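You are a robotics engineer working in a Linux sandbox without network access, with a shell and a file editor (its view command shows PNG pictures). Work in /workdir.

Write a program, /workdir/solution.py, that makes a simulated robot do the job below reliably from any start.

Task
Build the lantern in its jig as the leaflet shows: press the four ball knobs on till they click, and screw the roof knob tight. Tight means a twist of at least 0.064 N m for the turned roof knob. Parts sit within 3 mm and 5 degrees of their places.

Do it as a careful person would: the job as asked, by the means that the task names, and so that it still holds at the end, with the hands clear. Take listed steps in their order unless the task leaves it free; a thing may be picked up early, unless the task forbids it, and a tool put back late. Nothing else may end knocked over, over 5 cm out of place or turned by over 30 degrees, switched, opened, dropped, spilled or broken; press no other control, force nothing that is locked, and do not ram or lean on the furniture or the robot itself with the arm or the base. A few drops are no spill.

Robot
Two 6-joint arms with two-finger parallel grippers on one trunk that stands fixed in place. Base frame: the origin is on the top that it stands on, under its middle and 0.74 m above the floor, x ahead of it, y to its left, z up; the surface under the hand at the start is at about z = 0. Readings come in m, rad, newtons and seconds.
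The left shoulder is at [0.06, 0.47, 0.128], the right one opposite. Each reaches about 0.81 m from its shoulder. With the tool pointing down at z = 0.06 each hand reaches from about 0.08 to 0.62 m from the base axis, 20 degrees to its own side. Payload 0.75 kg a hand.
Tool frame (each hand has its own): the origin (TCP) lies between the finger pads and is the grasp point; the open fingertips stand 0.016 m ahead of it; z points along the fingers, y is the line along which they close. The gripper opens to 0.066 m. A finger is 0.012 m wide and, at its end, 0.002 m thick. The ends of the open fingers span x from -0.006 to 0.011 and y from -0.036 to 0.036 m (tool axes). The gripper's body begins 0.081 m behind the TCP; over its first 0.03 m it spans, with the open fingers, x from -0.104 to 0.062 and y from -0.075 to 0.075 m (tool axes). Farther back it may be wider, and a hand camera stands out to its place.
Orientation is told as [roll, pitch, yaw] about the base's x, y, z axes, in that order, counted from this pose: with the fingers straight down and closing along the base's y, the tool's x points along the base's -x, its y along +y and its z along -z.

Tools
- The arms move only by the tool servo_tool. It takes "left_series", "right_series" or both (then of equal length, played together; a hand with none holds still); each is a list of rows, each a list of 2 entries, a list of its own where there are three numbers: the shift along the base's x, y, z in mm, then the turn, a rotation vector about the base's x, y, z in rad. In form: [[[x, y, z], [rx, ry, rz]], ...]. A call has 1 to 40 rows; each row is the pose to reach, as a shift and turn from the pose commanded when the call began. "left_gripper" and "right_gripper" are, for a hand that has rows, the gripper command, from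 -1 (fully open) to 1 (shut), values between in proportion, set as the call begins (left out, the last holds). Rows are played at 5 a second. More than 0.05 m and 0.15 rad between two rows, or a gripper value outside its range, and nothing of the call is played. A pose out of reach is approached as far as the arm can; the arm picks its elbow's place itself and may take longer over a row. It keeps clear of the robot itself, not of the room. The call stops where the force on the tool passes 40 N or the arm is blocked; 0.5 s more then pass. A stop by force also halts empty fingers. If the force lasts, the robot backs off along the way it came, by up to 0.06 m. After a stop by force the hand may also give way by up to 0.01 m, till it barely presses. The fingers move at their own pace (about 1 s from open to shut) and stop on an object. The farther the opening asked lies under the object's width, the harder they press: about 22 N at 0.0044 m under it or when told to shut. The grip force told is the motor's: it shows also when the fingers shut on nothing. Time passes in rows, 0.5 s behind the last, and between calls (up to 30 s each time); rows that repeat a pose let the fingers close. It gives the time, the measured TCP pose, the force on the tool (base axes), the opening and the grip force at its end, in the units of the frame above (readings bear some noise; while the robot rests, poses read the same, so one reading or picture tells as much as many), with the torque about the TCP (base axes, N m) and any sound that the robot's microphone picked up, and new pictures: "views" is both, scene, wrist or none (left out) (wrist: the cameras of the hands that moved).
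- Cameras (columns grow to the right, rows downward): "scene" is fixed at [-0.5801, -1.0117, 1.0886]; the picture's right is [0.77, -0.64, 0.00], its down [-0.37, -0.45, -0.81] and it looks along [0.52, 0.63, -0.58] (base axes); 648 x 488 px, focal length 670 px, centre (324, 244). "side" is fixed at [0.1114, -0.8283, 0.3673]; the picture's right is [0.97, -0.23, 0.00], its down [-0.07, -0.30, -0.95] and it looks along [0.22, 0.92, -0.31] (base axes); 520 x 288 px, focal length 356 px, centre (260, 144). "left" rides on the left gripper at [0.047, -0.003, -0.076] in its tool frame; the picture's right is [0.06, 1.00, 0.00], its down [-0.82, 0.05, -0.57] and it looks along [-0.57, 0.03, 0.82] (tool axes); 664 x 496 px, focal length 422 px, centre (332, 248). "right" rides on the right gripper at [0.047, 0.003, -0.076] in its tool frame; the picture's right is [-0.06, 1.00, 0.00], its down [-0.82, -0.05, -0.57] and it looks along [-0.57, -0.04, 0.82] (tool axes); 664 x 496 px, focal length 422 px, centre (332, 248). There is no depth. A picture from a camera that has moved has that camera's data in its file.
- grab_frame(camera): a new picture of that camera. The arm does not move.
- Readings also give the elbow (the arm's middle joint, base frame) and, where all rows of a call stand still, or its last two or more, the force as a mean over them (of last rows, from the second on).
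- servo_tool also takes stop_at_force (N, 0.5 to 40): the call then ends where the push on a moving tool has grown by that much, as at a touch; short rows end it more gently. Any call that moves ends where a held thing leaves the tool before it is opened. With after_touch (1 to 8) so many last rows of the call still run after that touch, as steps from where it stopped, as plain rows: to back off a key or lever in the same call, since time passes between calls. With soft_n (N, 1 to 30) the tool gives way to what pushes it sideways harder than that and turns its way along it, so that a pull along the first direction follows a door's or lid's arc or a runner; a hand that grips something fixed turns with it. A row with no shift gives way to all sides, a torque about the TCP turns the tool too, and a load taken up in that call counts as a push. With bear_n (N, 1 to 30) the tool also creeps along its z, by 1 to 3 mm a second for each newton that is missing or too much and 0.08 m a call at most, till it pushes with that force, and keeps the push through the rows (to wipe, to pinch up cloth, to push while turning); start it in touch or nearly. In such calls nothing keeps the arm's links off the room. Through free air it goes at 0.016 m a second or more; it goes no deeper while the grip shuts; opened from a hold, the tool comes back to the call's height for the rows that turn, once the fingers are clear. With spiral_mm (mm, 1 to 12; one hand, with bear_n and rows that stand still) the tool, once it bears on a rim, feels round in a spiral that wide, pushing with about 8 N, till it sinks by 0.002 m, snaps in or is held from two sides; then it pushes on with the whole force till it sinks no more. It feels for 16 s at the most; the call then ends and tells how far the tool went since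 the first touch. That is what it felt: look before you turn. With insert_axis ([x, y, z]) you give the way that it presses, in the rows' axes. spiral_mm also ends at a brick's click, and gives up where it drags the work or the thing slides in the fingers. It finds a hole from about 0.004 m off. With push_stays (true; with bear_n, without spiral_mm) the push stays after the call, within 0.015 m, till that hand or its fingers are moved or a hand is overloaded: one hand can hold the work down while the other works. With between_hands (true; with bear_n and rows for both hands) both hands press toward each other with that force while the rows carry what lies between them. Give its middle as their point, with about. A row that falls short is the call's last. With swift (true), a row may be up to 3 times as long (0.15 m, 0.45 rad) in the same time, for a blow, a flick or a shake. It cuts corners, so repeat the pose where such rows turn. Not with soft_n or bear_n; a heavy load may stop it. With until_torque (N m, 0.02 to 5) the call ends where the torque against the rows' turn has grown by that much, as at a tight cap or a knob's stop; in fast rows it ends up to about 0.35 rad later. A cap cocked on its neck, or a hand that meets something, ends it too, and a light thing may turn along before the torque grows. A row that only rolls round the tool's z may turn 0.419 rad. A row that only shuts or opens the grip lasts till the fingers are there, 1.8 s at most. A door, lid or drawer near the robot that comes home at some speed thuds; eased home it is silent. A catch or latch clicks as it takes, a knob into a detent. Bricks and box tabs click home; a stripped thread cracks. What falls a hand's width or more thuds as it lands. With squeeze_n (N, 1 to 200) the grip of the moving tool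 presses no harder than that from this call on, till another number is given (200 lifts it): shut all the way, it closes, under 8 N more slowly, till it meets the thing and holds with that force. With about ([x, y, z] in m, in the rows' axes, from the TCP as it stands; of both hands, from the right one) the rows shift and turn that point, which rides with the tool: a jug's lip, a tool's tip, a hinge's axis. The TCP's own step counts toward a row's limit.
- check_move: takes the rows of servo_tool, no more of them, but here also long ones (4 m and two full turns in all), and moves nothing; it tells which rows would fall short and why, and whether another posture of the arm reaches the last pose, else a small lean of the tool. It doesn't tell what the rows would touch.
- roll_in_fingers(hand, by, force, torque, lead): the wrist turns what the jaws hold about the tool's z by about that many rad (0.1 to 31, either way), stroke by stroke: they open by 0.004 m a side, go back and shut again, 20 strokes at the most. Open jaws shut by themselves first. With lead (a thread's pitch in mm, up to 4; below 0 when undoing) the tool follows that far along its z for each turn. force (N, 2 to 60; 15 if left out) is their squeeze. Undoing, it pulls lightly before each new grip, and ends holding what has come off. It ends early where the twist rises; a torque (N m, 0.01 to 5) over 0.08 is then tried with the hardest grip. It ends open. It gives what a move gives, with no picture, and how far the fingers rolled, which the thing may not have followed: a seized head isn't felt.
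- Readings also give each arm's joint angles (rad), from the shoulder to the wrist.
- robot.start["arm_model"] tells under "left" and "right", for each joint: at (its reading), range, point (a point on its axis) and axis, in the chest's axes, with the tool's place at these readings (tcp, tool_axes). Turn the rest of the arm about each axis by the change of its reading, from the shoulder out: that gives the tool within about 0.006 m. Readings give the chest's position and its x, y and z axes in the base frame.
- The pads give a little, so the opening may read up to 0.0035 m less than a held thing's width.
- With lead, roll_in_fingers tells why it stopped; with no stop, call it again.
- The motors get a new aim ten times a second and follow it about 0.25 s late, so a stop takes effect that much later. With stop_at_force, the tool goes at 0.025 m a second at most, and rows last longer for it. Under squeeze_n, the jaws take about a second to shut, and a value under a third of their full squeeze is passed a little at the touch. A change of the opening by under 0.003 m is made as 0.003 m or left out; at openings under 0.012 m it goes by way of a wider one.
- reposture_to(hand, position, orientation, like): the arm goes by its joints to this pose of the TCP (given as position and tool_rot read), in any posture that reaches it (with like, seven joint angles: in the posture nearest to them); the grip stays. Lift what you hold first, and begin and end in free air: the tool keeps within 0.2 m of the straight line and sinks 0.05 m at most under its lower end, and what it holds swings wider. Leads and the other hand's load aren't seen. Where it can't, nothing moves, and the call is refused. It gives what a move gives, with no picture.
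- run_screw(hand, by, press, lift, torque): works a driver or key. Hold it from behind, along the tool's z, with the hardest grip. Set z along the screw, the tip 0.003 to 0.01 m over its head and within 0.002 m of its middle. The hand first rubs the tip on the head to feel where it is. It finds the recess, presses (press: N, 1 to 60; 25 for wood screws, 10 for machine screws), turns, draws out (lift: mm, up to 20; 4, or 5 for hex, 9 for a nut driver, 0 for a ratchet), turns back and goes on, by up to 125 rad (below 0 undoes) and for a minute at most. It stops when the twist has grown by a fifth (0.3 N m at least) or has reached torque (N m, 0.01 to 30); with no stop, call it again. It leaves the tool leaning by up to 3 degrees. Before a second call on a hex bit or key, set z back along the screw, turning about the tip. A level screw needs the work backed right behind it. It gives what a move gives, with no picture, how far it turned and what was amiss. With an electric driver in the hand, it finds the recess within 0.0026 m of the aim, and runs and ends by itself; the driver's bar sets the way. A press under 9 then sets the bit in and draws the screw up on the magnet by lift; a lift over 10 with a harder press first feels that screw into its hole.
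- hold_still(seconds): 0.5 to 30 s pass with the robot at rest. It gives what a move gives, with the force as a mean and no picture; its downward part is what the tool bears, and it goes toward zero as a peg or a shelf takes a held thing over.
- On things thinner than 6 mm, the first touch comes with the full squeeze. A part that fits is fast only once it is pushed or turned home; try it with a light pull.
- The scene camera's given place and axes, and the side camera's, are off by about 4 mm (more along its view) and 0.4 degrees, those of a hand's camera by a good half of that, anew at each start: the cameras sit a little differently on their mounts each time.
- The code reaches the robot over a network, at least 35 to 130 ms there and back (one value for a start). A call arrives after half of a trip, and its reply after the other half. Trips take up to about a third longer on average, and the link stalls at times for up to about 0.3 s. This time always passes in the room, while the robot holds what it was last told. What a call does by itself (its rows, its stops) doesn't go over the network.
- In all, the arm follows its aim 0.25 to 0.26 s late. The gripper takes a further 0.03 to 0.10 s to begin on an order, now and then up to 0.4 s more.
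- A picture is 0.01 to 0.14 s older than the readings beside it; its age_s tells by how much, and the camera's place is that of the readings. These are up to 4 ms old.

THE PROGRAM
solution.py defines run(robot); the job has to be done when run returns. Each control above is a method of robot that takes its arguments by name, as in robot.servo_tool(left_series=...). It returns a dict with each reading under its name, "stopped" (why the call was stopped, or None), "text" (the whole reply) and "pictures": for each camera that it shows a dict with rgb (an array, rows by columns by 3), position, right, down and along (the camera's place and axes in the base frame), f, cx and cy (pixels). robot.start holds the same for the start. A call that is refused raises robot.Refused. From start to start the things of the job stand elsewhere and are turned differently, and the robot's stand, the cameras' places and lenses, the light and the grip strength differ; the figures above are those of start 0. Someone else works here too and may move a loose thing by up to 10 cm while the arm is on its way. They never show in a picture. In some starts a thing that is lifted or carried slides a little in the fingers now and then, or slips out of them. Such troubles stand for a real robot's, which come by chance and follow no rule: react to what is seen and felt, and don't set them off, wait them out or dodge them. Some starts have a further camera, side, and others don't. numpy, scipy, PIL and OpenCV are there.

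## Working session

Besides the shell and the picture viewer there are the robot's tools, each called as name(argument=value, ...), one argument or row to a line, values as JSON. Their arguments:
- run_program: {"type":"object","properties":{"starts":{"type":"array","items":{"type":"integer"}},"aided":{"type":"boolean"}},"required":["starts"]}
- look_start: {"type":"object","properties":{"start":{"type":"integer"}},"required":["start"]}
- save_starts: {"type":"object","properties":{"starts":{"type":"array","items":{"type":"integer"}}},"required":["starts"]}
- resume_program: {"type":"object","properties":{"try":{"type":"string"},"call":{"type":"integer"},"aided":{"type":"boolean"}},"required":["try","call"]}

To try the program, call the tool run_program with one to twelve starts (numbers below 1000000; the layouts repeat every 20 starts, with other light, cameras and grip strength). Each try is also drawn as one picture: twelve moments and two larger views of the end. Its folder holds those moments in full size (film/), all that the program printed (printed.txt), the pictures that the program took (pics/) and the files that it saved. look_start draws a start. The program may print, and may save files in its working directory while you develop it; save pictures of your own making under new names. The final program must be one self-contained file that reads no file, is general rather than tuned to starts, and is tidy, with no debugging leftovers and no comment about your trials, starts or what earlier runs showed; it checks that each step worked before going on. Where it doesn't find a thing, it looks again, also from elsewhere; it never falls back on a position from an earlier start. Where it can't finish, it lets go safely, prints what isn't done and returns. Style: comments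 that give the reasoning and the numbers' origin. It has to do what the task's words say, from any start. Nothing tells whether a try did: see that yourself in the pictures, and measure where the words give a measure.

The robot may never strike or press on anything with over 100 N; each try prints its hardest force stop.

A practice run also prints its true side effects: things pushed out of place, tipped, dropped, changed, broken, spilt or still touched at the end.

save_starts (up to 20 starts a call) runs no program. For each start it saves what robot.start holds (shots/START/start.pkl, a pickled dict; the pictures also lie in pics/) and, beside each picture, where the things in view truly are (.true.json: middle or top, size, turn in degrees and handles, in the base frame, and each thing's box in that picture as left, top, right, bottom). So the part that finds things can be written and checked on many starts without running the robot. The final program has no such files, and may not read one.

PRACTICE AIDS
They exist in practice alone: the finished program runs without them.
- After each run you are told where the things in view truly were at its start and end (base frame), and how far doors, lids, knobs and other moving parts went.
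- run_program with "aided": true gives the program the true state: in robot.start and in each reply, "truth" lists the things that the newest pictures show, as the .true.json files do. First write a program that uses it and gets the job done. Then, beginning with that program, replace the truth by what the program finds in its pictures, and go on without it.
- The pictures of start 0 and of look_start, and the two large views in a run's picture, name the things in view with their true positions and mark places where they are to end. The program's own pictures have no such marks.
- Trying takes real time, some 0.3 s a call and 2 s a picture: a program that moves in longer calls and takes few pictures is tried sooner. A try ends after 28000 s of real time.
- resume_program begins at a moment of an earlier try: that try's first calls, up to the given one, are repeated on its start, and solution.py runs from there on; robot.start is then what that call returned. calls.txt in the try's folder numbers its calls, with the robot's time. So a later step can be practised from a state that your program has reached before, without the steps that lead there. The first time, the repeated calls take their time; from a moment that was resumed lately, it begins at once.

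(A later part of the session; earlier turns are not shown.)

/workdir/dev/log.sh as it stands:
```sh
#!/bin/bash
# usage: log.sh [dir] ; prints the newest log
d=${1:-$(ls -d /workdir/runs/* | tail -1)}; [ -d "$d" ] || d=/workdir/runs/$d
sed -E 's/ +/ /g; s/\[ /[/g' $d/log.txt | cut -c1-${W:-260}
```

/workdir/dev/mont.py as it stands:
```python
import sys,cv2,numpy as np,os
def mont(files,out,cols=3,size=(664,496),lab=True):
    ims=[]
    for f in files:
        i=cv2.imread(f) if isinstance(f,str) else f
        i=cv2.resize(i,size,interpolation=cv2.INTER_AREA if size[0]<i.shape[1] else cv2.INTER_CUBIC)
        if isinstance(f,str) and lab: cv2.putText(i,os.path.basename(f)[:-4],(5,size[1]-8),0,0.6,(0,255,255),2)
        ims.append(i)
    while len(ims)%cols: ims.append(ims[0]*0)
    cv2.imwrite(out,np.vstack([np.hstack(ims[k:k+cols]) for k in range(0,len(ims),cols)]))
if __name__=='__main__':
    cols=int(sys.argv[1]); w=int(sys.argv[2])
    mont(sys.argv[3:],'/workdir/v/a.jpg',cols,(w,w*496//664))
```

run_program(
  starts=[20,21,22,23,24,25,26,27,28,31,32,35],
  aided=true,
)

```text
start 20: the program ran to its end; ended at 694 s after 359 calls; force stops 0; side effects: none; picture: runs/016_start20/film.png
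truly, at the start (base frame, m): corner post middle [0.247, 0.165, 0.083], turned -90.0 degrees; cross panel middle [0.247, 0.285, 0.064], turned -90.0 degrees; corner post middle [0.309, 0.165, 0.083], turned -90.0 degrees; cross panel middle [0.309, 0.285, 0.064], turned -90.0 degrees; corner post middle [0.371, 0.165, 0.083], turned -90.0 degrees; cross panel middle [0.371, 0.285, 0.064], turned -90.0 degrees; corner post middle [0.433, 0.165, 0.083], turned -90.0 degrees; cross panel middle [0.433, 0.285, 0.064], turned -90.0 degrees; pillar candle middle [0.486, 0.073, 0.033], turned -160.0 degrees; square top frame middle [0.3, -0.19, 0.017], turned -90.0 degrees; tin roof middle [0.496, -0.2, 0.035], turned 89.0 degrees; ball knob middle [0.409, -0.301, 0.01], turned -145.0 degrees; ball knob middle [0.365, -0.325, 0.01], turned 97.0 degrees; ball knob middle [0.503, -0.108, 0.01], turned -66.0 degrees; ball knob middle [0.276, -0.361, 0.01], turned -119.0 degrees; turned roof knob middle [0.496, 0.222, 0.022], turned 144.0 degrees
truly, at the end (base frame, m): corner post middle [0.265, 0.067, 0.089], turned -90.0 degrees; cross panel middle [0.247, 0.285, 0.064], turned -90.0 degrees; corner post middle [0.377, 0.066, 0.089], turned -90.0 degrees; cross panel middle [0.264, 0.011, 0.085], turned -90.0 degrees; corner post middle [0.264, -0.046, 0.089], turned -90.0 degrees; cross panel middle [0.371, 0.285, 0.064], turned -90.0 degrees; corner post middle [0.376, -0.046, 0.089], turned -90.0 degrees; cross panel middle [0.433, 0.285, 0.064], turned -90.0 degrees; pillar candle middle [0.486, 0.073, 0.033], turned -160.0 degrees; square top frame middle [0.32, 0.01, 0.151], turned 179.0 degrees; tin roof middle [0.32, 0.01, 0.183], turned 88.0 degrees; ball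 knob middle [0.265, 0.067, 0.166], turned 161.0 degrees; ball knob middle [0.365, -0.325, 0.01], turned 97.0 degrees; ball knob middle [0.503, -0.108, 0.01], turned -66.0 degrees; ball knob middle [0.276, -0.361, 0.01], turned -119.0 degrees; turned roof knob middle [0.32, 0.01, 0.236], turned 28.0 degrees

start 21: the program ran to its end; ended at 745 s after 366 calls; force stops 0; side effects: none; picture: runs/016_start21/film.png
truly, at the start (base frame, m): corner post middle [0.247, 0.165, 0.083], turned -90.0 degrees; cross panel middle [0.247, 0.285, 0.064], turned -90.0 degrees; corner post middle [0.309, 0.165, 0.083], turned -90.0 degrees; cross panel middle [0.309, 0.285, 0.064], turned -90.0 degrees; corner post middle [0.371, 0.165, 0.083], turned -90.0 degrees; cross panel middle [0.371, 0.285, 0.064], turned -90.0 degrees; corner post middle [0.433, 0.165, 0.083], turned -90.0 degrees; cross panel middle [0.433, 0.285, 0.064], turned -90.0 degrees; pillar candle middle [0.449, -0.138, 0.033], turned 87.0 degrees; square top frame middle [0.3, -0.19, 0.017], turned -90.0 degrees; tin roof middle [0.576, -0.295, 0.035], turned 27.0 degrees; ball knob middle [0.178, -0.058, 0.01], turned 52.0 degrees; ball knob middle [0.443, -0.054, 0.01], turned -5.0 degrees; ball knob middle [0.422, -0.25, 0.01], turned -19.0 degrees; ball knob middle [0.161, -0.22, 0.01], turned 74.0 degrees; turned roof knob middle [0.122, 0.013, 0.022], turned -73.0 degrees
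truly, at the end (base frame, m): corner post middle [0.264, 0.065, 0.089], turned -90.0 degrees; cross panel middle [0.247, 0.285, 0.064], turned -90.0 degrees; corner post middle [0.376, 0.065, 0.089], turned -90.0 degrees; cross panel middle [0.264, 0.01, 0.085], turned -90.0 degrees; corner post middle [0.264, -0.047, 0.089], turned -90.0 degrees; cross panel middle [0.371, 0.285, 0.064], turned -90.0 degrees; corner post middle [0.376, -0.047, 0.089], turned -90.0 degrees; cross panel middle [0.433, 0.285, 0.064], turned -90.0 degrees; pillar candle middle [0.449, -0.138, 0.033], turned 86.0 degrees; square top frame middle [0.32, 0.009, 0.151], turned 180.0 degrees; tin roof middle [0.321, 0.01, 0.183], turned 89.0 degrees; ball knob middle [0.178, -0.058, 0.01], turned 52.0 degrees; ball knob middle [0.443, -0.054, 0.01], turned -5.0 degrees; ball knob middle [0.422, -0.25, 0.01], turned -19.0 degrees; ball knob middle [0.264, 0.065, 0.166], turned 175.0 degrees; turned roof knob middle [0.321, 0.01, 0.235], turned 2.0 degrees

start 22: the program ran to its end; ended at 764 s after 375 calls; force stops 0; side effects: none; picture: runs/016_start22/film.png
truly, at the start (base frame, m): corner post middle [0.247, 0.165, 0.083], turned -90.0 degrees; cross panel middle [0.247, 0.285, 0.064], turned -90.0 degrees; corner post middle [0.309, 0.165, 0.083], turned -90.0 degrees; cross panel middle [0.309, 0.285, 0.064], turned -90.0 degrees; corner post middle [0.371, 0.165, 0.083], turned -90.0 degrees; cross panel middle [0.371, 0.285, 0.064], turned -90.0 degrees; corner post middle [0.433, 0.165, 0.083], turned -90.0 degrees; cross panel middle [0.433, 0.285, 0.064], turned -90.0 degrees; pillar candle middle [0.502, -0.079, 0.033], turned -147.0 degrees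; square top frame middle [0.3, -0.19, 0.017], turned -90.0 degrees; tin roof middle [0.481, -0.262, 0.035], turned 74.0 degrees; ball knob middle [0.337, -0.422, 0.01], turned -8.0 degrees; ball knob middle [0.211, 0.033, 0.01], turned 1.0 degrees; ball knob middle [0.175, -0.314, 0.01], turned 85.0 degrees; ball knob middle [0.096, -0.036, 0.01], turned -155.0 degrees; turned roof knob middle [0.517, 0.066, 0.022], turned 132.0 degrees
truly, at the end (base frame, m): corner post middle [0.264, 0.067, 0.089], turned -90.0 degrees; cross panel middle [0.247, 0.285, 0.064], turned -90.0 degrees; corner post middle [0.376, 0.067, 0.089], turned -90.0 degrees; cross panel middle [0.264, 0.01, 0.085], turned -90.0 degrees; corner post middle [0.264, -0.045, 0.089], turned -90.0 degrees; cross panel middle [0.371, 0.285, 0.064], turned -90.0 degrees; corner post middle [0.376, -0.045, 0.089], turned -90.0 degrees; cross panel middle [0.433, 0.285, 0.064], turned -90.0 degrees; pillar candle middle [0.502, -0.079, 0.033], turned -147.0 degrees; square top frame middle [0.32, 0.01, 0.151], turned 180.0 degrees; tin roof middle [0.321, 0.009, 0.183], turned 90.0 degrees; ball knob middle [0.337, -0.422, 0.01], turned -8.0 degrees; ball knob middle [0.264, 0.067, 0.166], turned -98.0 degrees; ball knob middle [0.175, -0.314, 0.01], turned 85.0 degrees; ball knob middle [0.096, -0.036, 0.01], turned -155.0 degrees; turned roof knob middle [0.321, 0.009, 0.235], turned 124.0 degrees

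start 23: the program ran to its end; ended at 323 s after 168 calls; force stops 0; side effects: lantern panel1 is still touched; picture: runs/016_start23/film.png
truly, at the start (base frame, m): corner post middle [0.247, 0.215, 0.083], turned -90.0 degrees; cross panel middle [0.247, 0.335, 0.064], turned -90.0 degrees; corner post middle [0.309, 0.215, 0.083], turned -90.0 degrees; cross panel middle [0.309, 0.335, 0.064], turned -90.0 degrees; corner post middle [0.371, 0.215, 0.083], turned -90.0 degrees; cross panel middle [0.371, 0.335, 0.064], turned -90.0 degrees; corner post middle [0.433, 0.215, 0.083], turned -90.0 degrees; cross panel middle [0.433, 0.335, 0.064], turned -90.0 degrees; pillar candle middle [0.553, 0.396, 0.033], turned 173.0 degrees; square top frame middle [0.3, -0.14, 0.017], turned -90.0 degrees; tin roof middle [0.442, -0.202, 0.035], turned -176.0 degrees; ball knob middle [0.408, -0.285, 0.01], turned 109.0 degrees; ball knob middle [0.145, -0.016, 0.01], turned -25.0 degrees; ball knob middle [0.191, -0.176, 0.01], turned -7.0 degrees; ball knob middle [0.119, -0.18, 0.01], turned 116.0 degrees; turned roof knob middle [0.173, -0.082, 0.022], turned 149.0 degrees
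truly, at the end (base frame, m): corner post middle [0.264, 0.132, 0.091], turned -91.0 degrees; cross panel middle [0.247, 0.335, 0.064], turned -90.0 degrees; corner post middle [0.376, 0.124, 0.091], turned -91.0 degrees; cross panel middle [0.262, 0.085, 0.208], turned -90.0 degrees; corner post middle [0.263, 0.014, 0.102], turned -91.0 degrees; cross panel middle [0.371, 0.335, 0.064], turned -90.0 degrees; corner post middle [0.374, 0.012, 0.102], turned -91.0 degrees; cross panel middle [0.433, 0.335, 0.064], turned -90.0 degrees; pillar candle middle [0.553, 0.396, 0.033], turned 173.0 degrees; square top frame middle [0.3, -0.14, 0.017], turned -90.0 degrees; tin roof middle [0.442, -0.202, 0.035], turned -176.0 degrees; ball knob middle [0.408, -0.285, 0.01], turned 109.0 degrees; ball knob middle [0.145, -0.016, 0.01], turned -25.0 degrees; ball knob middle [0.191, -0.176, 0.01], turned -7.0 degrees; ball knob middle [0.119, -0.18, 0.01], turned 116.0 degrees; turned roof knob middle [0.173, -0.082, 0.022], turned 149.0 degrees

start 24: the program ran to its end; ended at 918 s after 519 calls; force stops 0; side effects: none; picture: runs/016_start24/film.png
truly, at the start (base frame, m): corner post middle [0.247, 0.115, 0.083], turned -90.0 degrees; cross panel middle [0.247, 0.235, 0.064], turned -90.0 degrees; corner post middle [0.309, 0.115, 0.083], turned -90.0 degrees; cross panel middle [0.309, 0.235, 0.064], turned -90.0 degrees; corner post middle [0.371, 0.115, 0.083], turned -90.0 degrees; cross panel middle [0.371, 0.235, 0.064], turned -90.0 degrees; corner post middle [0.433, 0.115, 0.083], turned -90.0 degrees; cross panel middle [0.433, 0.235, 0.064], turned -90.0 degrees; pillar candle middle [0.384, 0.358, 0.033], turned -44.0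 degrees; square top frame middle [0.3, -0.24, 0.017], turned -90.0 degrees; tin roof middle [0.473, -0.263, 0.035], turned 136.0 degrees; ball knob middle [0.19, -0.467, 0.01], turned 8.0 degrees; ball knob middle [0.18, -0.277, 0.01], turned -139.0 degrees; ball knob middle [0.456, -0.391, 0.01], turned -132.0 degrees; ball knob middle [0.243, -0.37, 0.01], turned -96.0 degrees; turned roof knob middle [0.473, -0.1, 0.022], turned -67.0 degrees
truly, at the end (base frame, m): corner post middle [0.264, 0.017, 0.089], turned -90.0 degrees; cross panel middle [0.247, 0.235, 0.064], turned -90.0 degrees; corner post middle [0.376, 0.016, 0.089], turned -90.0 degrees; cross panel middle [0.264, -0.039, 0.085], turned -90.0 degrees; corner post middle [0.264, -0.096, 0.089], turned -90.0 degrees; cross panel middle [0.371, 0.235, 0.064], turned -90.0 degrees; corner post middle [0.376, -0.096, 0.089], turned -90.0 degrees; cross panel middle [0.433, 0.235, 0.064], turned -90.0 degrees; pillar candle middle [0.384, 0.358, 0.033], turned -44.0 degrees; square top frame middle [0.32, -0.04, 0.151], turned 180.0 degrees; tin roof middle [0.321, -0.04, 0.183], turned -91.0 degrees; ball knob middle [0.264, 0.017, 0.166], turned -65.0 degrees; ball knob middle [0.18, -0.277, 0.01], turned -139.0 degrees; ball knob middle [0.456, -0.391, 0.01], turned -132.0 degrees; ball knob middle [0.243, -0.37, 0.01], turned -96.0 degrees; turned roof knob middle [0.321, -0.04, 0.235], turned 102.0 degrees

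start 25: the program ran to its end; ended at 707 s after 323 calls; force stops 0; side effects: carousel pillar1 tipped; carousel pillar1 was pushed out of place; picture: runs/016_start25/film.png
truly, at the start (base frame, m): corner post middle [0.197, 0.115, 0.083], turned -90.0 degrees; cross panel middle [0.197, 0.235, 0.064], turned -90.0 degrees; corner post middle [0.259, 0.115, 0.083], turned -90.0 degrees; cross panel middle [0.259, 0.235, 0.064], turned -90.0 degrees; corner post middle [0.321, 0.115, 0.083], turned -90.0 degrees; cross panel middle [0.321, 0.235, 0.064], turned -90.0 degrees; corner post middle [0.383, 0.115, 0.083], turned -90.0 degrees; cross panel middle [0.383, 0.235, 0.064], turned -90.0 degrees; pillar candle middle [0.079, -0.056, 0.033], turned -3.0 degrees; square top frame middle [0.25, -0.24, 0.017], turned -90.0 degrees; tin roof middle [0.517, -0.341, 0.035], turned 72.0 degrees; ball knob middle [0.13, -0.122, 0.01], turned 39.0 degrees; ball knob middle [0.175, -0.367, 0.01], turned -31.0 degrees; ball knob middle [0.446, -0.241, 0.01], turned 123.0 degrees; ball knob middle [0.385, -0.202, 0.01], turned 72.0 degrees; turned roof knob middle [0.439, -0.087, 0.022], turned -15.0 degrees
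truly, at the end (base frame, m): corner post middle [0.215, 0.017, 0.089], turned -90.0 degrees; cross panel middle [0.197, 0.235, 0.064], turned -90.0 degrees; corner post middle [0.326, 0.016, 0.089], turned -90.0 degrees; cross panel middle [0.214, -0.038, 0.085], turned -91.0 degrees; corner post middle [0.213, -0.095, 0.089], turned -90.0 degrees; cross panel middle [0.321, 0.235, 0.064], turned -90.0 degrees; corner post middle [0.325, -0.096, 0.089], turned -91.0 degrees; cross panel middle [0.383, 0.235, 0.064], turned -90.0 degrees; pillar candle middle [0.079, -0.056, 0.033], turned -3.0 degrees; square top frame middle [0.27, -0.039, 0.151], turned 179.0 degrees; tin roof middle [0.27, -0.038, 0.183], turned 89.0 degrees; ball knob middle [0.13, -0.122, 0.01], turned 39.0 degrees; ball knob middle [0.215, 0.017, 0.166], turned 148.0 degrees; ball knob middle [0.446, -0.241, 0.01], turned 123.0 degrees; ball knob middle [0.385, -0.202, 0.01], turned 72.0 degrees; turned roof knob middle [0.27, -0.038, 0.235], turned 11.0 degrees

start 26: the program ran to its end; ended at 771 s after 357 calls; force stops 0; side effects: none; picture: runs/016_start26/film.png
truly, at the start (base frame, m): corner post middle [0.197, 0.265, 0.083], turned -90.0 degrees; cross panel middle [0.197, 0.385, 0.064], turned -90.0 degrees; corner post middle [0.259, 0.265, 0.083], turned -90.0 degrees; cross panel middle [0.259, 0.385, 0.064], turned -90.0 degrees; corner post middle [0.321, 0.265, 0.083], turned -90.0 degrees; cross panel middle [0.321, 0.385, 0.064], turned -90.0 degrees; corner post middle [0.383, 0.265, 0.083], turned -90.0 degrees; cross panel middle [0.383, 0.385, 0.064], turned -90.0 degrees; pillar candle middle [0.077, 0.15, 0.033], turned 135.0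 degrees; square top frame middle [0.25, -0.09, 0.017], turned -90.0 degrees; tin roof middle [0.445, -0.095, 0.035], turned -94.0 degrees; ball knob middle [0.307, -0.284, 0.01], turned 69.0 degrees; ball knob middle [0.113, -0.153, 0.01], turned 133.0 degrees; ball knob middle [0.504, 0.054, 0.01], turned -3.0 degrees; ball knob middle [0.297, -0.222, 0.01], turned 35.0 degrees; turned roof knob middle [0.425, 0.121, 0.022], turned -42.0 degrees
truly, at the end (base frame, m): corner post middle [0.213, 0.167, 0.089], turned -180.0 degrees; cross panel middle [0.197, 0.385, 0.064], turned -90.0 degrees; corner post middle [0.325, 0.167, 0.089], turned -90.0 degrees; cross panel middle [0.213, 0.11, 0.085], turned -90.0 degrees; corner post middle [0.213, 0.055, 0.089], turned -90.0 degrees; cross panel middle [0.321, 0.385, 0.064], turned -90.0 degrees; corner post middle [0.325, 0.055, 0.089], turned -90.0 degrees; cross panel middle [0.383, 0.385, 0.064], turned -90.0 degrees; pillar candle middle [0.077, 0.15, 0.033], turned 135.0 degrees; square top frame middle [0.27, 0.11, 0.151], turned -90.0 degrees; tin roof middle [0.27, 0.11, 0.183], turned -1.0 degrees; ball knob middle [0.213, 0.166, 0.166], turned 8.0 degrees; ball knob middle [0.113, -0.153, 0.01], turned 133.0 degrees; ball knob middle [0.504, 0.054, 0.01], turned -3.0 degrees; ball knob middle [0.297, -0.222, 0.01], turned 35.0 degrees; turned roof knob middle [0.27, 0.11, 0.234], turned 154.0 degrees

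start 27: the program ran to its end; ended at 694 s after 349 calls; force stops 0; side effects: none; picture: runs/016_start27/film.png
truly, at the start (base frame, m): corner post middle [0.247, 0.165, 0.083], turned -90.0 degrees; cross panel middle [0.247, 0.285, 0.064], turned -90.0 degrees; corner post middle [0.309, 0.165, 0.083], turned -90.0 degrees; cross panel middle [0.309, 0.285, 0.064], turned -90.0 degrees; corner post middle [0.371, 0.165, 0.083], turned -90.0 degrees; cross panel middle [0.371, 0.285, 0.064], turned -90.0 degrees; corner post middle [0.433, 0.165, 0.083], turned -90.0 degrees; cross panel middle [0.433, 0.285, 0.064], turned -90.0 degrees; pillar candle middle [0.598, 0.333, 0.033], turned -3.0 degrees; square top frame middle [0.3, -0.19, 0.017], turned -90.0 degrees; tin roof middle [0.454, -0.159, 0.035], turned -14.0 degrees; ball knob middle [0.504, -0.277, 0.01], turned 75.0 degrees; ball knob middle [0.429, -0.391, 0.01], turned 110.0 degrees; ball knob middle [0.053, -0.322, 0.01], turned -19.0 degrees; ball knob middle [0.289, -0.31, 0.01], turned -66.0 degrees; turned roof knob middle [0.434, -0.333, 0.022], turned 15.0 degrees
truly, at the end (base frame, m): corner post middle [0.264, 0.067, 0.089], turned -90.0 degrees; cross panel middle [0.247, 0.285, 0.064], turned -90.0 degrees; corner post middle [0.376, 0.067, 0.089], turned -90.0 degrees; cross panel middle [0.264, 0.011, 0.085], turned -90.0 degrees; corner post middle [0.264, -0.046, 0.089], turned -90.0 degrees; cross panel middle [0.371, 0.285, 0.064], turned -90.0 degrees; corner post middle [0.376, -0.045, 0.089], turned -90.0 degrees; cross panel middle [0.433, 0.285, 0.064], turned -90.0 degrees; pillar candle middle [0.598, 0.333, 0.033], turned -3.0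 degrees; square top frame middle [0.32, 0.011, 0.151], turned -180.0 degrees; tin roof middle [0.32, 0.011, 0.183], turned 0.0 degrees; ball knob middle [0.504, -0.277, 0.01], turned 75.0 degrees; ball knob middle [0.264, 0.067, 0.166], turned 46.0 degrees; ball knob middle [0.053, -0.322, 0.01], turned -19.0 degrees; ball knob middle [0.289, -0.31, 0.01], turned -66.0 degrees; turned roof knob middle [0.32, 0.011, 0.236], turned -133.0 degrees

start 28: the program ran to its end; ended at 722 s after 382 calls; force stops 0; side effects: none; picture: runs/016_start28/film.png
truly, at the start (base frame, m): corner post middle [0.247, 0.115, 0.083], turned -90.0 degrees; cross panel middle [0.247, 0.235, 0.064], turned -90.0 degrees; corner post middle [0.309, 0.115, 0.083], turned -90.0 degrees; cross panel middle [0.309, 0.235, 0.064], turned -90.0 degrees; corner post middle [0.371, 0.115, 0.083], turned -90.0 degrees; cross panel middle [0.371, 0.235, 0.064], turned -90.0 degrees; corner post middle [0.433, 0.115, 0.083], turned -90.0 degrees; cross panel middle [0.433, 0.235, 0.064], turned -90.0 degrees; pillar candle middle [0.486, 0.023, 0.033], turned 48.0 degrees; square top frame middle [0.3, -0.24, 0.017], turned -90.0 degrees; tin roof middle [0.471, -0.204, 0.035], turned 96.0 degrees; ball knob middle [0.421, -0.289, 0.01], turned 178.0 degrees; ball knob middle [0.296, -0.414, 0.01], turned 156.0 degrees; ball knob middle [0.39, -0.381, 0.01], turned -166.0 degrees; ball knob middle [0.463, -0.331, 0.01], turned -56.0 degrees; turned roof knob middle [0.186, -0.163, 0.022], turned -35.0 degrees
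truly, at the end (base frame, m): corner post middle [0.265, 0.017, 0.089], turned -90.0 degrees; cross panel middle [0.247, 0.235, 0.064], turned -90.0 degrees; corner post middle [0.376, 0.016, 0.089], turned -91.0 degrees; cross panel middle [0.264, -0.039, 0.085], turned -90.0 degrees; corner post middle [0.263, -0.095, 0.089], turned -90.0 degrees; cross panel middle [0.371, 0.235, 0.064], turned -90.0 degrees; corner post middle [0.375, -0.096, 0.089], turned -91.0 degrees; cross panel middle [0.433, 0.235, 0.064], turned -90.0 degrees; pillar candle middle [0.486, 0.023, 0.033], turned 48.0 degrees; square top frame middle [0.32, -0.039, 0.151], turned 179.0 degrees; tin roof middle [0.321, -0.038, 0.183], turned 89.0 degrees; ball knob middle [0.421, -0.289, 0.01], turned 178.0 degrees; ball knob middle [0.296, -0.414, 0.01], turned 156.0 degrees; ball knob middle [0.265, 0.017, 0.166], turned -7.0 degrees; ball knob middle [0.463, -0.331, 0.01], turned -56.0 degrees; turned roof knob middle [0.321, -0.038, 0.235], turned -117.0 degrees

start 31: the program ran to its end; ended at 767 s after 414 calls; force stops 0; side effects: none; picture: runs/016_start31/film.png
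truly, at the start (base frame, m): corner post middle [0.247, 0.165, 0.083], turned -90.0 degrees; cross panel middle [0.247, 0.285, 0.064], turned -90.0 degrees; corner post middle [0.309, 0.165, 0.083], turned -90.0 degrees; cross panel middle [0.309, 0.285, 0.064], turned -90.0 degrees; corner post middle [0.371, 0.165, 0.083], turned -90.0 degrees; cross panel middle [0.371, 0.285, 0.064], turned -90.0 degrees; corner post middle [0.433, 0.165, 0.083], turned -90.0 degrees; cross panel middle [0.433, 0.285, 0.064], turned -90.0 degrees; pillar candle middle [0.539, 0.261, 0.033], turned 35.0 degrees; square top frame middle [0.3, -0.19, 0.017], turned -90.0 degrees; tin roof middle [0.453, -0.154, 0.035], turned 156.0 degrees; ball knob middle [0.508, -0.245, 0.01], turned -110.0 degrees; ball knob middle [0.281, -0.333, 0.01], turned -119.0 degrees; ball knob middle [0.37, -0.326, 0.01], turned 21.0 degrees; ball knob middle [0.418, -0.318, 0.01], turned 80.0 degrees; turned roof knob middle [0.475, 0.096, 0.022], turned 84.0 degrees
truly, at the end (base frame, m): corner post middle [0.263, 0.066, 0.089], turned -90.0 degrees; cross panel middle [0.247, 0.285, 0.064], turned -90.0 degrees; corner post middle [0.375, 0.067, 0.089], turned -90.0 degrees; cross panel middle [0.263, 0.01, 0.085], turned -90.0 degrees; corner post middle [0.264, -0.046, 0.089], turned -89.0 degrees; cross panel middle [0.371, 0.285, 0.064], turned -90.0 degrees; corner post middle [0.376, -0.045, 0.089], turned -90.0 degrees; cross panel middle [0.433, 0.285, 0.064], turned -90.0 degrees; pillar candle middle [0.539, 0.261, 0.033], turned 35.0 degrees; square top frame middle [0.32, 0.011, 0.151], turned -180.0 degrees; tin roof middle [0.32, 0.011, 0.183], turned 179.0 degrees; ball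 knob middle [0.508, -0.245, 0.01], turned -110.0 degrees; ball knob middle [0.281, -0.333, 0.01], turned -119.0 degrees; ball knob middle [0.37, -0.326, 0.01], turned 21.0 degrees; ball knob middle [0.263, 0.066, 0.166], turned 18.0 degrees; turned roof knob middle [0.32, 0.011, 0.235], turned 120.0 degrees

start 32: the program ran to its end; ended at 718 s after 351 calls; force stops 0; side effects: none; picture: runs/016_start32/film.png
truly, at the start (base frame, m): corner post middle [0.197, 0.265, 0.083], turned -90.0 degrees; cross panel middle [0.197, 0.385, 0.064], turned -90.0 degrees; corner post middle [0.259, 0.265, 0.083], turned -90.0 degrees; cross panel middle [0.259, 0.385, 0.064], turned -90.0 degrees; corner post middle [0.321, 0.265, 0.083], turned -90.0 degrees; cross panel middle [0.321, 0.385, 0.064], turned -90.0 degrees; corner post middle [0.383, 0.265, 0.083], turned -90.0 degrees; cross panel middle [0.383, 0.385, 0.064], turned -90.0 degrees; pillar candle middle [0.374, 0.518, 0.033], turned 51.0 degrees; square top frame middle [0.25, -0.09, 0.017], turned -90.0 degrees; tin roof middle [0.385, -0.278, 0.035], turned -161.0 degrees; ball knob middle [0.201, -0.256, 0.01], turned -18.0 degrees; ball knob middle [0.113, -0.044, 0.01], turned -123.0 degrees; ball knob middle [0.136, 0.032, 0.01], turned -90.0 degrees; ball knob middle [0.454, -0.067, 0.01], turned -29.0 degrees; turned roof knob middle [0.46, 0.117, 0.022], turned -141.0 degrees
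truly, at the end (base frame, m): corner post middle [0.214, 0.167, 0.089], turned -91.0 degrees; cross panel middle [0.197, 0.385, 0.064], turned -90.0 degrees; corner post middle [0.327, 0.166, 0.089], turned -90.0 degrees; cross panel middle [0.214, 0.111, 0.085], turned -91.0 degrees; corner post middle [0.214, 0.055, 0.089], turned -90.0 degrees; cross panel middle [0.321, 0.385, 0.064], turned -90.0 degrees; corner post middle [0.326, 0.054, 0.089], turned -90.0 degrees; cross panel middle [0.383, 0.385, 0.064], turned -90.0 degrees; pillar candle middle [0.374, 0.518, 0.033], turned 51.0 degrees; square top frame middle [0.27, 0.11, 0.151], turned -91.0 degrees; tin roof middle [0.27, 0.11, 0.183], turned 178.0 degrees; ball knob middle [0.214, 0.167, 0.166], turned 24.0 degrees; ball knob middle [0.113, -0.044, 0.01], turned -123.0 degrees; ball knob middle [0.136, 0.032, 0.01], turned -90.0 degrees; ball knob middle [0.454, -0.067, 0.01], turned -29.0 degrees; turned roof knob middle [0.27, 0.11, 0.234], turned 93.0 degrees

start 35: the program ran to its end; ended at 822 s after 436 calls; force stops 0; side effects: none; picture: runs/016_start35/film.png
truly, at the start (base frame, m): corner post middle [0.247, 0.215, 0.083], turned -90.0 degrees; cross panel middle [0.247, 0.335, 0.064], turned -90.0 degrees; corner post middle [0.309, 0.215, 0.083], turned -90.0 degrees; cross panel middle [0.309, 0.335, 0.064], turned -90.0 degrees; corner post middle [0.371, 0.215, 0.083], turned -90.0 degrees; cross panel middle [0.371, 0.335, 0.064], turned -90.0 degrees; corner post middle [0.433, 0.215, 0.083], turned -90.0 degrees; cross panel middle [0.433, 0.335, 0.064], turned -90.0 degrees; pillar candle middle [0.507, -0.034, 0.033], turned -78.0 degrees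; square top frame middle [0.3, -0.14, 0.017], turned -90.0 degrees; tin roof middle [0.47, -0.211, 0.035], turned -80.0 degrees; ball knob middle [0.183, 0.09, 0.01], turned 145.0 degrees; ball knob middle [0.391, -0.299, 0.01], turned 134.0 degrees; ball knob middle [0.431, -0.052, 0.01], turned -54.0 degrees; ball knob middle [0.273, -0.376, 0.01], turned 101.0 degrees; turned roof knob middle [0.467, 0.119, 0.022], turned 108.0 degrees
truly, at the end (base frame, m): corner post middle [0.263, 0.116, 0.089], turned -91.0 degrees; cross panel middle [0.247, 0.335, 0.064], turned -90.0 degrees; corner post middle [0.376, 0.117, 0.089], turned -90.0 degrees; cross panel middle [0.263, 0.061, 0.085], turned -90.0 degrees; corner post middle [0.264, 0.004, 0.089], turned -90.0 degrees; cross panel middle [0.371, 0.335, 0.064], turned -90.0 degrees; corner post middle [0.376, 0.005, 0.089], turned -90.0 degrees; cross panel middle [0.433, 0.335, 0.064], turned -90.0 degrees; pillar candle middle [0.507, -0.034, 0.033], turned -78.0 degrees; square top frame middle [0.319, 0.061, 0.151], turned 180.0 degrees; tin roof middle [0.319, 0.061, 0.183], turned -91.0 degrees; ball knob middle [0.183, 0.09, 0.01], turned 145.0 degrees; ball knob middle [0.391, -0.299, 0.01], turned 134.0 degrees; ball knob middle [0.431, -0.052, 0.01], turned -54.0 degrees; ball knob middle [0.263, 0.116, 0.166], turned 37.0 degrees; turned roof knob middle [0.319, 0.061, 0.235], turned -152.0 degrees
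```

```bash
cd /workdir; for d in runs/016*; do echo == $d; dev/log.sh $d | grep -E "FAIL|ODD|STOPPED|TEXT" | cut -c1-220; dev/log.sh $d | tail -1 | cut -c1-100; done
```

```text
== runs/016_start20
255/499 TEXT ['heard: snap']
340/658 TEXT ['taken']
348/673 TEXT ['taken']
357/689 TEXT ['taken']
359/694 CHECKPOINT 12 cpu 53
== runs/016_start21
261/537 TEXT ['heard: snap']
339/690 TEXT ['taken']
349/711 TEXT ['taken']
360/733 TEXT ['taken']
366/745 CHECKPOINT 12 cpu 60
== runs/016_start22
273/559 TEXT ['heard: snap']
353/714 TEXT ['taken']
359/730 TEXT ['taken']
369/751 TEXT ['taken']
375/764 CHECKPOINT 12 cpu 55
== runs/016_start23
166/320 FAIL 6 Trouble('the panel is not seen in the fingers') ['set_in:229', 'offer:174', 'measure:149']
168/323 TEXT ['taken']
168/323 ODD [('corner post', [0.264, 0.132, 0.091], 12), ('corner post', [0.376, 0.124, 0.091], 6), ('cross panel', [0.262, 0.085, 0.208], 20), ('corner post', [0.263, 0.014, 0.102], 6), ('corner post', [0.374, 0.012, 0.
168/323 ODD [('corner post', [0.264, 0.132, 0.091], 12), ('corner post', [0.376, 0.124, 0.091], 6), 
== runs/016_start24
404/704 TEXT ['heard: snap']
493/872 TEXT ['taken']
503/890 TEXT ['taken']
514/909 TEXT ['taken']
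519/918 CHECKPOINT 12 cpu 63
== runs/016_start25
232/503 TEXT ['heard: snap']
299/653 TEXT ['taken']
310/681 TEXT ['taken']
321/703 TEXT ['taken']
323/707 CHECKPOINT 12 cpu 56
== runs/016_start26
270/542 TEXT ['heard: snap']
338/704 TEXT ['taken']
346/731 TEXT ['taken']
354/758 TEXT ['taken']
357/771 CHECKPOINT 12 cpu 52
== runs/016_start27
253/512 TEXT ['heard: snap']
323/651 TEXT ['taken']
331/664 TEXT ['taken']
342/682 TEXT ['taken']
349/694 CHECKPOINT 12 cpu 53
== runs/016_start28
288/536 TEXT ['heard: snap']
361/681 TEXT ['taken']
369/697 TEXT ['taken']
380/716 TEXT ['taken']
382/722 CHECKPOINT 12 cpu 53
== runs/016_start31
319/579 TEXT ['heard: snap']
391/716 TEXT ['taken']
402/738 TEXT ['taken']
412/759 TEXT ['taken']
414/767 CHECKPOINT 12 cpu 53
== runs/016_start32
251/482 TEXT ['heard: snap']
329/646 TEXT ['taken']
337/674 TEXT ['taken']
347/703 TEXT ['taken']
351/718 CHECKPOINT 12 cpu 50
== runs/016_start35
351/645 TEXT ['heard: snap']
418/783 TEXT ['taken']
424/797 TEXT ['taken']
430/811 TEXT ['taken']
436/822 CHECKPOINT 12 cpu 70
```

```bash
cd /workdir && for s in 20 21 26 32; do echo == $s; dev/log.sh 016_start$s | sed -n '/CHECKPOINT 10/,$p' | grep -E "CHECK|FETCH|gripped|peck|gaps|STROKE" | sed -E "s/\[\{.*//" | cut -c1-200; done; W=1200 dev/log.sh 016_start26 | grep STROKE | tail -1; echo; dev/log.sh 016_start23 | sed -n '/CHECKPOINT 6/,$p' | cut -c1-200
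```

```text
== 20
299/577 CHECKPOINT 10 cpu 45
299/577 FETCH roof knob left lean -20 cost 1.3 [0.0 0.0 7.5]
314/605 gripped 26.8 27.7N [-0.2 0.2 -1.3 0.2 0.1 0.1]
331/641 peck 4.0 [0.9 -1.3 -2.0] [0.3 14.5 -2.5 -0.2 -1.3 0.4]
332/642 peck 7.0 [0.9 -1.6 -2.0] [0.3 16.1 -4.9 -1.0 0.1 0.3]
333/644 peck 10.0 [0.8 -2.1 -1.9] [-0.6 14.5 -1.8 -0.7 -5.2 -0.1]
334/644 gaps [-0.0 0.0 -2.1]
334/644 CHECKPOINT 11 cpu 51
340/658 STROKE [18.0 -45.0] [0.9 -0.2 69.0] 
348/673 STROKE [0.0 -63.0] [1.0 0.1 67.1] 
357/689 STROKE [0.0 -63.0] [1.9 0.0 67.5] 
359/694 CHECKPOINT 12 cpu 53
== 21
300/609 CHECKPOINT 10 cpu 52
300/609 FETCH roof knob left lean 20 cost 1.0 [0.0 0.0 7.5]
309/627 gripped 27.0 25.3N [0.1 -0.2 0.0 -0.2 -0.3 -0.2]
323/666 peck 4.0 [-0.1 1.2 1.6] [-0.2 1.3 1.9 2.0 0.4 -1.8]
331/676 peck 4.0 [0.5 -1.1 -2.5] [-1.5 14.8 -4.3 3.1 0.9 -3.6]
332/677 peck 7.0 [0.6 -1.7 -2.4] [-1.6 15.8 -5.8 2.1 -0.4 -3.7]
333/678 peck 10.0 [0.7 -2.1 -2.4] [-1.8 16.7 -6.9 2.0 -1.2 -4.9]
334/679 gaps [-0.1 0.2 -2.4]
334/679 CHECKPOINT 11 cpu 59
339/690 STROKE [102.0 -51.0] [0.3 -0.3 66.1] 
349/711 STROKE [0.0 -153.0] [2.4 1.2 69.5] 
360/733 STROKE [3.0 -153.0] [2.2 -0.4 67.0] 
366/745 CHECKPOINT 12 cpu 60
== 26
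302/613 CHECKPOINT 10 cpu 45
302/613 FETCH roof knob left lean 5 cost 0.7 [0.0 0.0 7.5]
313/638 gripped 26.6 33.1N [-0.6 0.1 0.2 0.1 -0.2 -0.0]
329/682 peck 4.0 [0.9 -1.4 -0.4] [-0.8 11.9 0.2 -0.2 -7.1 -0.4]
330/684 peck 7.0 [0.4 -1.8 -2.4] [-1.3 15.3 2.1 -1.8 -7.7 0.3]
331/684 peck 10.0 [0.5 -2.0 -2.4] [-0.7 17.2 -0.4 -3.4 -5.9 -1.1]
332/685 gaps [0.1 0.1 -2.5]
332/685 CHECKPOINT 11 cpu 50
338/704 STROKE [195.0 -135.0] [-0.3 -0.5 66.5] 
346/731 STROKE [0.0 -330.0] [0.9 0.8 65.6] 
354/758 STROKE [0.0 -330.0] [-0.0 -0.2 64.3] 
357/771 CHECKPOINT 12 cpu 52
== 32
293/564 CHECKPOINT 10 cpu 43
293/564 FETCH roof knob left lean 10 cost 0.7 [0.0 0.0 7.5]
300/580 gripped 26.7 32.9N [0.1 -0.5 0.0 0.0 0.0 -0.1]
320/628 peck 4.0 [0.7 -0.9 -2.2] [0.8 15.4 2.0 -2.2 -3.3 1.6]
321/629 peck 7.0 [0.8 -1.1 -2.2] [0.7 16.2 1.0 -2.2 -3.1 1.5]
322/630 peck 10.0 [1.0 -1.1 -2.2] [2.1 16.5 0.8 -4.2 -3.1 0.1]
323/630 gaps [0.0 0.2 -2.3]
323/630 CHECKPOINT 11 cpu 48
329/646 STROKE [195.0 -135.0] [-0.5 -1.4 68.2] 
337/674 STROKE [0.0 -330.0] [2.2 0.4 66.2] 
347/703 STROKE [0.0 -330.0] [0.5 -0.2 64.7] 
351/718 CHECKPOINT 12 cpu 50
354/758 STROKE [0.0 -330.0] [-0.0 -0.2 64.3] [{'name': 'tin roof', 'centre': [0.27, 0.11, 0.183], 'size': [0.092, 0.092, 0.069], 'yaw': -1.0, 'tilt': 0, 'foot_top_z': [0.148, 0.217]}, {'name': 'turned roof knob', 'centre': [0.27, 0.109, 0.234], 'size': [0.028, 0.028, 0.043], 'yaw': 154.0, 'tilt': 0, 'foot_top_z': [0.212, 0.256]}]

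147/280 CHECKPOINT 6 cpu 22
147/280 FETCH panel left lean 15 cost 0.4 [0.0 0.0 104.0]
150/285 locate panel [71 80] [56] marks [86] by [-0.6 -0.4 2.5 0.6 0.3 -0.1]
151/287 settle 0 [0.3 0.5 1.1 -0.0 -0.1 -0.1]
153/290 locate panel [84 91] [49] marks [87] by [0.2 4.3 -0.2 0.7 -0.1 0.1]
154/292 settle 1 [-0.7 0.5 -0.0 0.1 0.2 0.3]
155/294 gripped 2.7 32.9N [0.5 -0.5 -0.2 -0.0 -0.3 -0.1]
160/305 measure panel [50 50 61] [68, 53] marks [81, 85] by [-0.5 -12.5 11.1 -1.5 0.1 0.4] hand [-12.2 -0.3 -8.1 0.0 -1.5 -0.5]
161/307 settle 1 [0.6 0.3 -0.3 -0.3 0.1 0.0]
166/320 measure panel [16 24 24] [225, 72] marks [53, 35] by [0.0 0.0 0.0 0.0 0.0 0.0] hand [-12.2 -0.3 -8.1 0.0 -1.5 -0.5]
166/320 FAIL 6 Trouble('the panel is not seen in the fingers') ['set_in:229', 'offer:174', 'measure:149']
168/323 TEXT ['taken']
168/323 ODD [('corner post', [0.264, 0.132, 0.091], 12), ('corner post', [0.376, 0.124, 0.091], 6), ('cross panel', [0.262, 0.085, 0.208], 20), ('corner post', [0.263, 0.014, 0.102], 6), ('corner post
```

View /workdir/runs/016_start25/film.png

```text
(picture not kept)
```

```bash
cd /workdir && python3 dev/mont.py 3 600 runs/016_start23/o/0150* runs/016_start23/o/0153* runs/016_start23/o/0160* runs/016_start23/o/0166*; for d in runs/016*; do echo == $d; dev/log.sh $d | awk '/measure/{ if (match($0,/hand \[[^]]*\]/)) { s=substr($0,RSTART+6,RLENGTH-7); split(s,a," "); if (a[1]^2+a[3]^2>9 || a[5]^2>16) print } }' | awk '{k=$3; if (c[k]++<2) print}' | cut -c1-170; done
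```

```text
== runs/016_start20
339/658 measure roof knob [41 79 79] [47] marks [81, 63] by [0.7 0.9 3.5 0.2 -0.3 -0.0] hand [0.5 0.3 -4.3 -0.1 -0.9 -0.0]
356/689 measure roof knob [85 85 85] [46] marks [80, 49] by [0.5 0.6 0.4 0.2 0.2 0.0] hand [-1.4 0.3 -2.7 -0.7 -1.7 -0.4]
== runs/016_start21
== runs/016_start22
41/94 measure post [57 81 81] [81, 97] marks [77, 90] by [0.5 0.4 -2.2 0.3 -0.3 0.3] hand [2.2 0.0 4.2 -0.3 0.7 -0.5]
57/113 measure post [80 80 80] [77, 98] marks [78, 86] by [0.1 -0.3 -0.1 -0.1 -0.1 -0.2] hand [2.0 0.0 4.4 -0.3 0.6 -0.3]
352/714 measure roof knob [35 46 79] [52] marks [0, 68] by [1.8 1.7 5.1 0.5 -1.2 0.0] hand [-0.6 -0.1 -5.6 -0.4 2.8 0.2]
358/730 measure roof knob [77 77 77] [53] marks [0, 59] by [-0.4 -0.4 -0.4 0.6 -0.8 -0.1] hand [-1.0 -0.1 -4.9 -0.6 3.7 0.3]
== runs/016_start23
160/305 measure panel [50 50 61] [68, 53] marks [81, 85] by [-0.5 -12.5 11.1 -1.5 0.1 0.4] hand [-12.2 -0.3 -8.1 0.0 -1.5 -0.5]
166/320 measure panel [16 24 24] [225, 72] marks [53, 35] by [0.0 0.0 0.0 0.0 0.0 0.0] hand [-12.2 -0.3 -8.1 0.0 -1.5 -0.5]
== runs/016_start24
== runs/016_start25
298/653 measure roof knob [44 81 81] [51] marks [87, 67] by [-0.7 1.1 4.6 1.1 0.7 -0.0] hand [-0.4 -0.0 -4.5 -0.5 2.2 0.2]
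== runs/016_start26
337/704 measure roof knob [78 81 81] [53] marks [77, 71] by [0.6 -0.5 3.2 -0.5 -0.4 0.0] hand [0.4 -0.0 -3.3 0.5 1.0 -0.0]
== runs/016_start27
330/664 measure roof knob [83 85 86] [49] marks [0, 87] by [-0.2 -0.6 2.5 0.7 -0.2 0.0] hand [1.2 -0.2 -4.7 0.0 3.3 0.0]
== runs/016_start28
368/697 measure roof knob [84 84 84] [51] marks [0, 80] by [0.0 0.1 1.9 0.5 -0.1 -0.0] hand [0.9 0.0 -4.0 0.2 0.8 0.1]
== runs/016_start31
411/759 measure roof knob [81 82 82] [50] marks [0, 75] by [0.3 0.2 2.1 0.4 -0.8 -0.0] hand [-0.8 -0.1 -3.2 -0.3 2.8 0.1]
== runs/016_start32
328/646 measure roof knob [40 81 83] [54] marks [0, 52] by [1.0 -0.9 5.3 -0.0 0.2 0.0] hand [0.2 -0.0 -5.7 -0.1 0.1 0.0]
336/674 measure roof knob [82 83 84] [54] marks [0, 47] by [-0.5 0.5 -1.5 -0.9 -0.7 0.0] hand [-0.3 -0.0 -4.1 -0.3 1.2 0.0]
== runs/016_start35
417/783 measure roof knob [46 72 82] [51] marks [0, 42] by [0.4 0.1 4.7 -0.6 1.3 0.0] hand [0.7 -0.1 -4.8 0.8 1.9 0.4]
429/811 measure roof knob [75 79 79] [51] marks [0, 62] by [-0.6 -0.1 2.0 -0.2 0.2 -0.1] hand [-0.7 0.1 -3.4 0.7 2.7 0.3]
```

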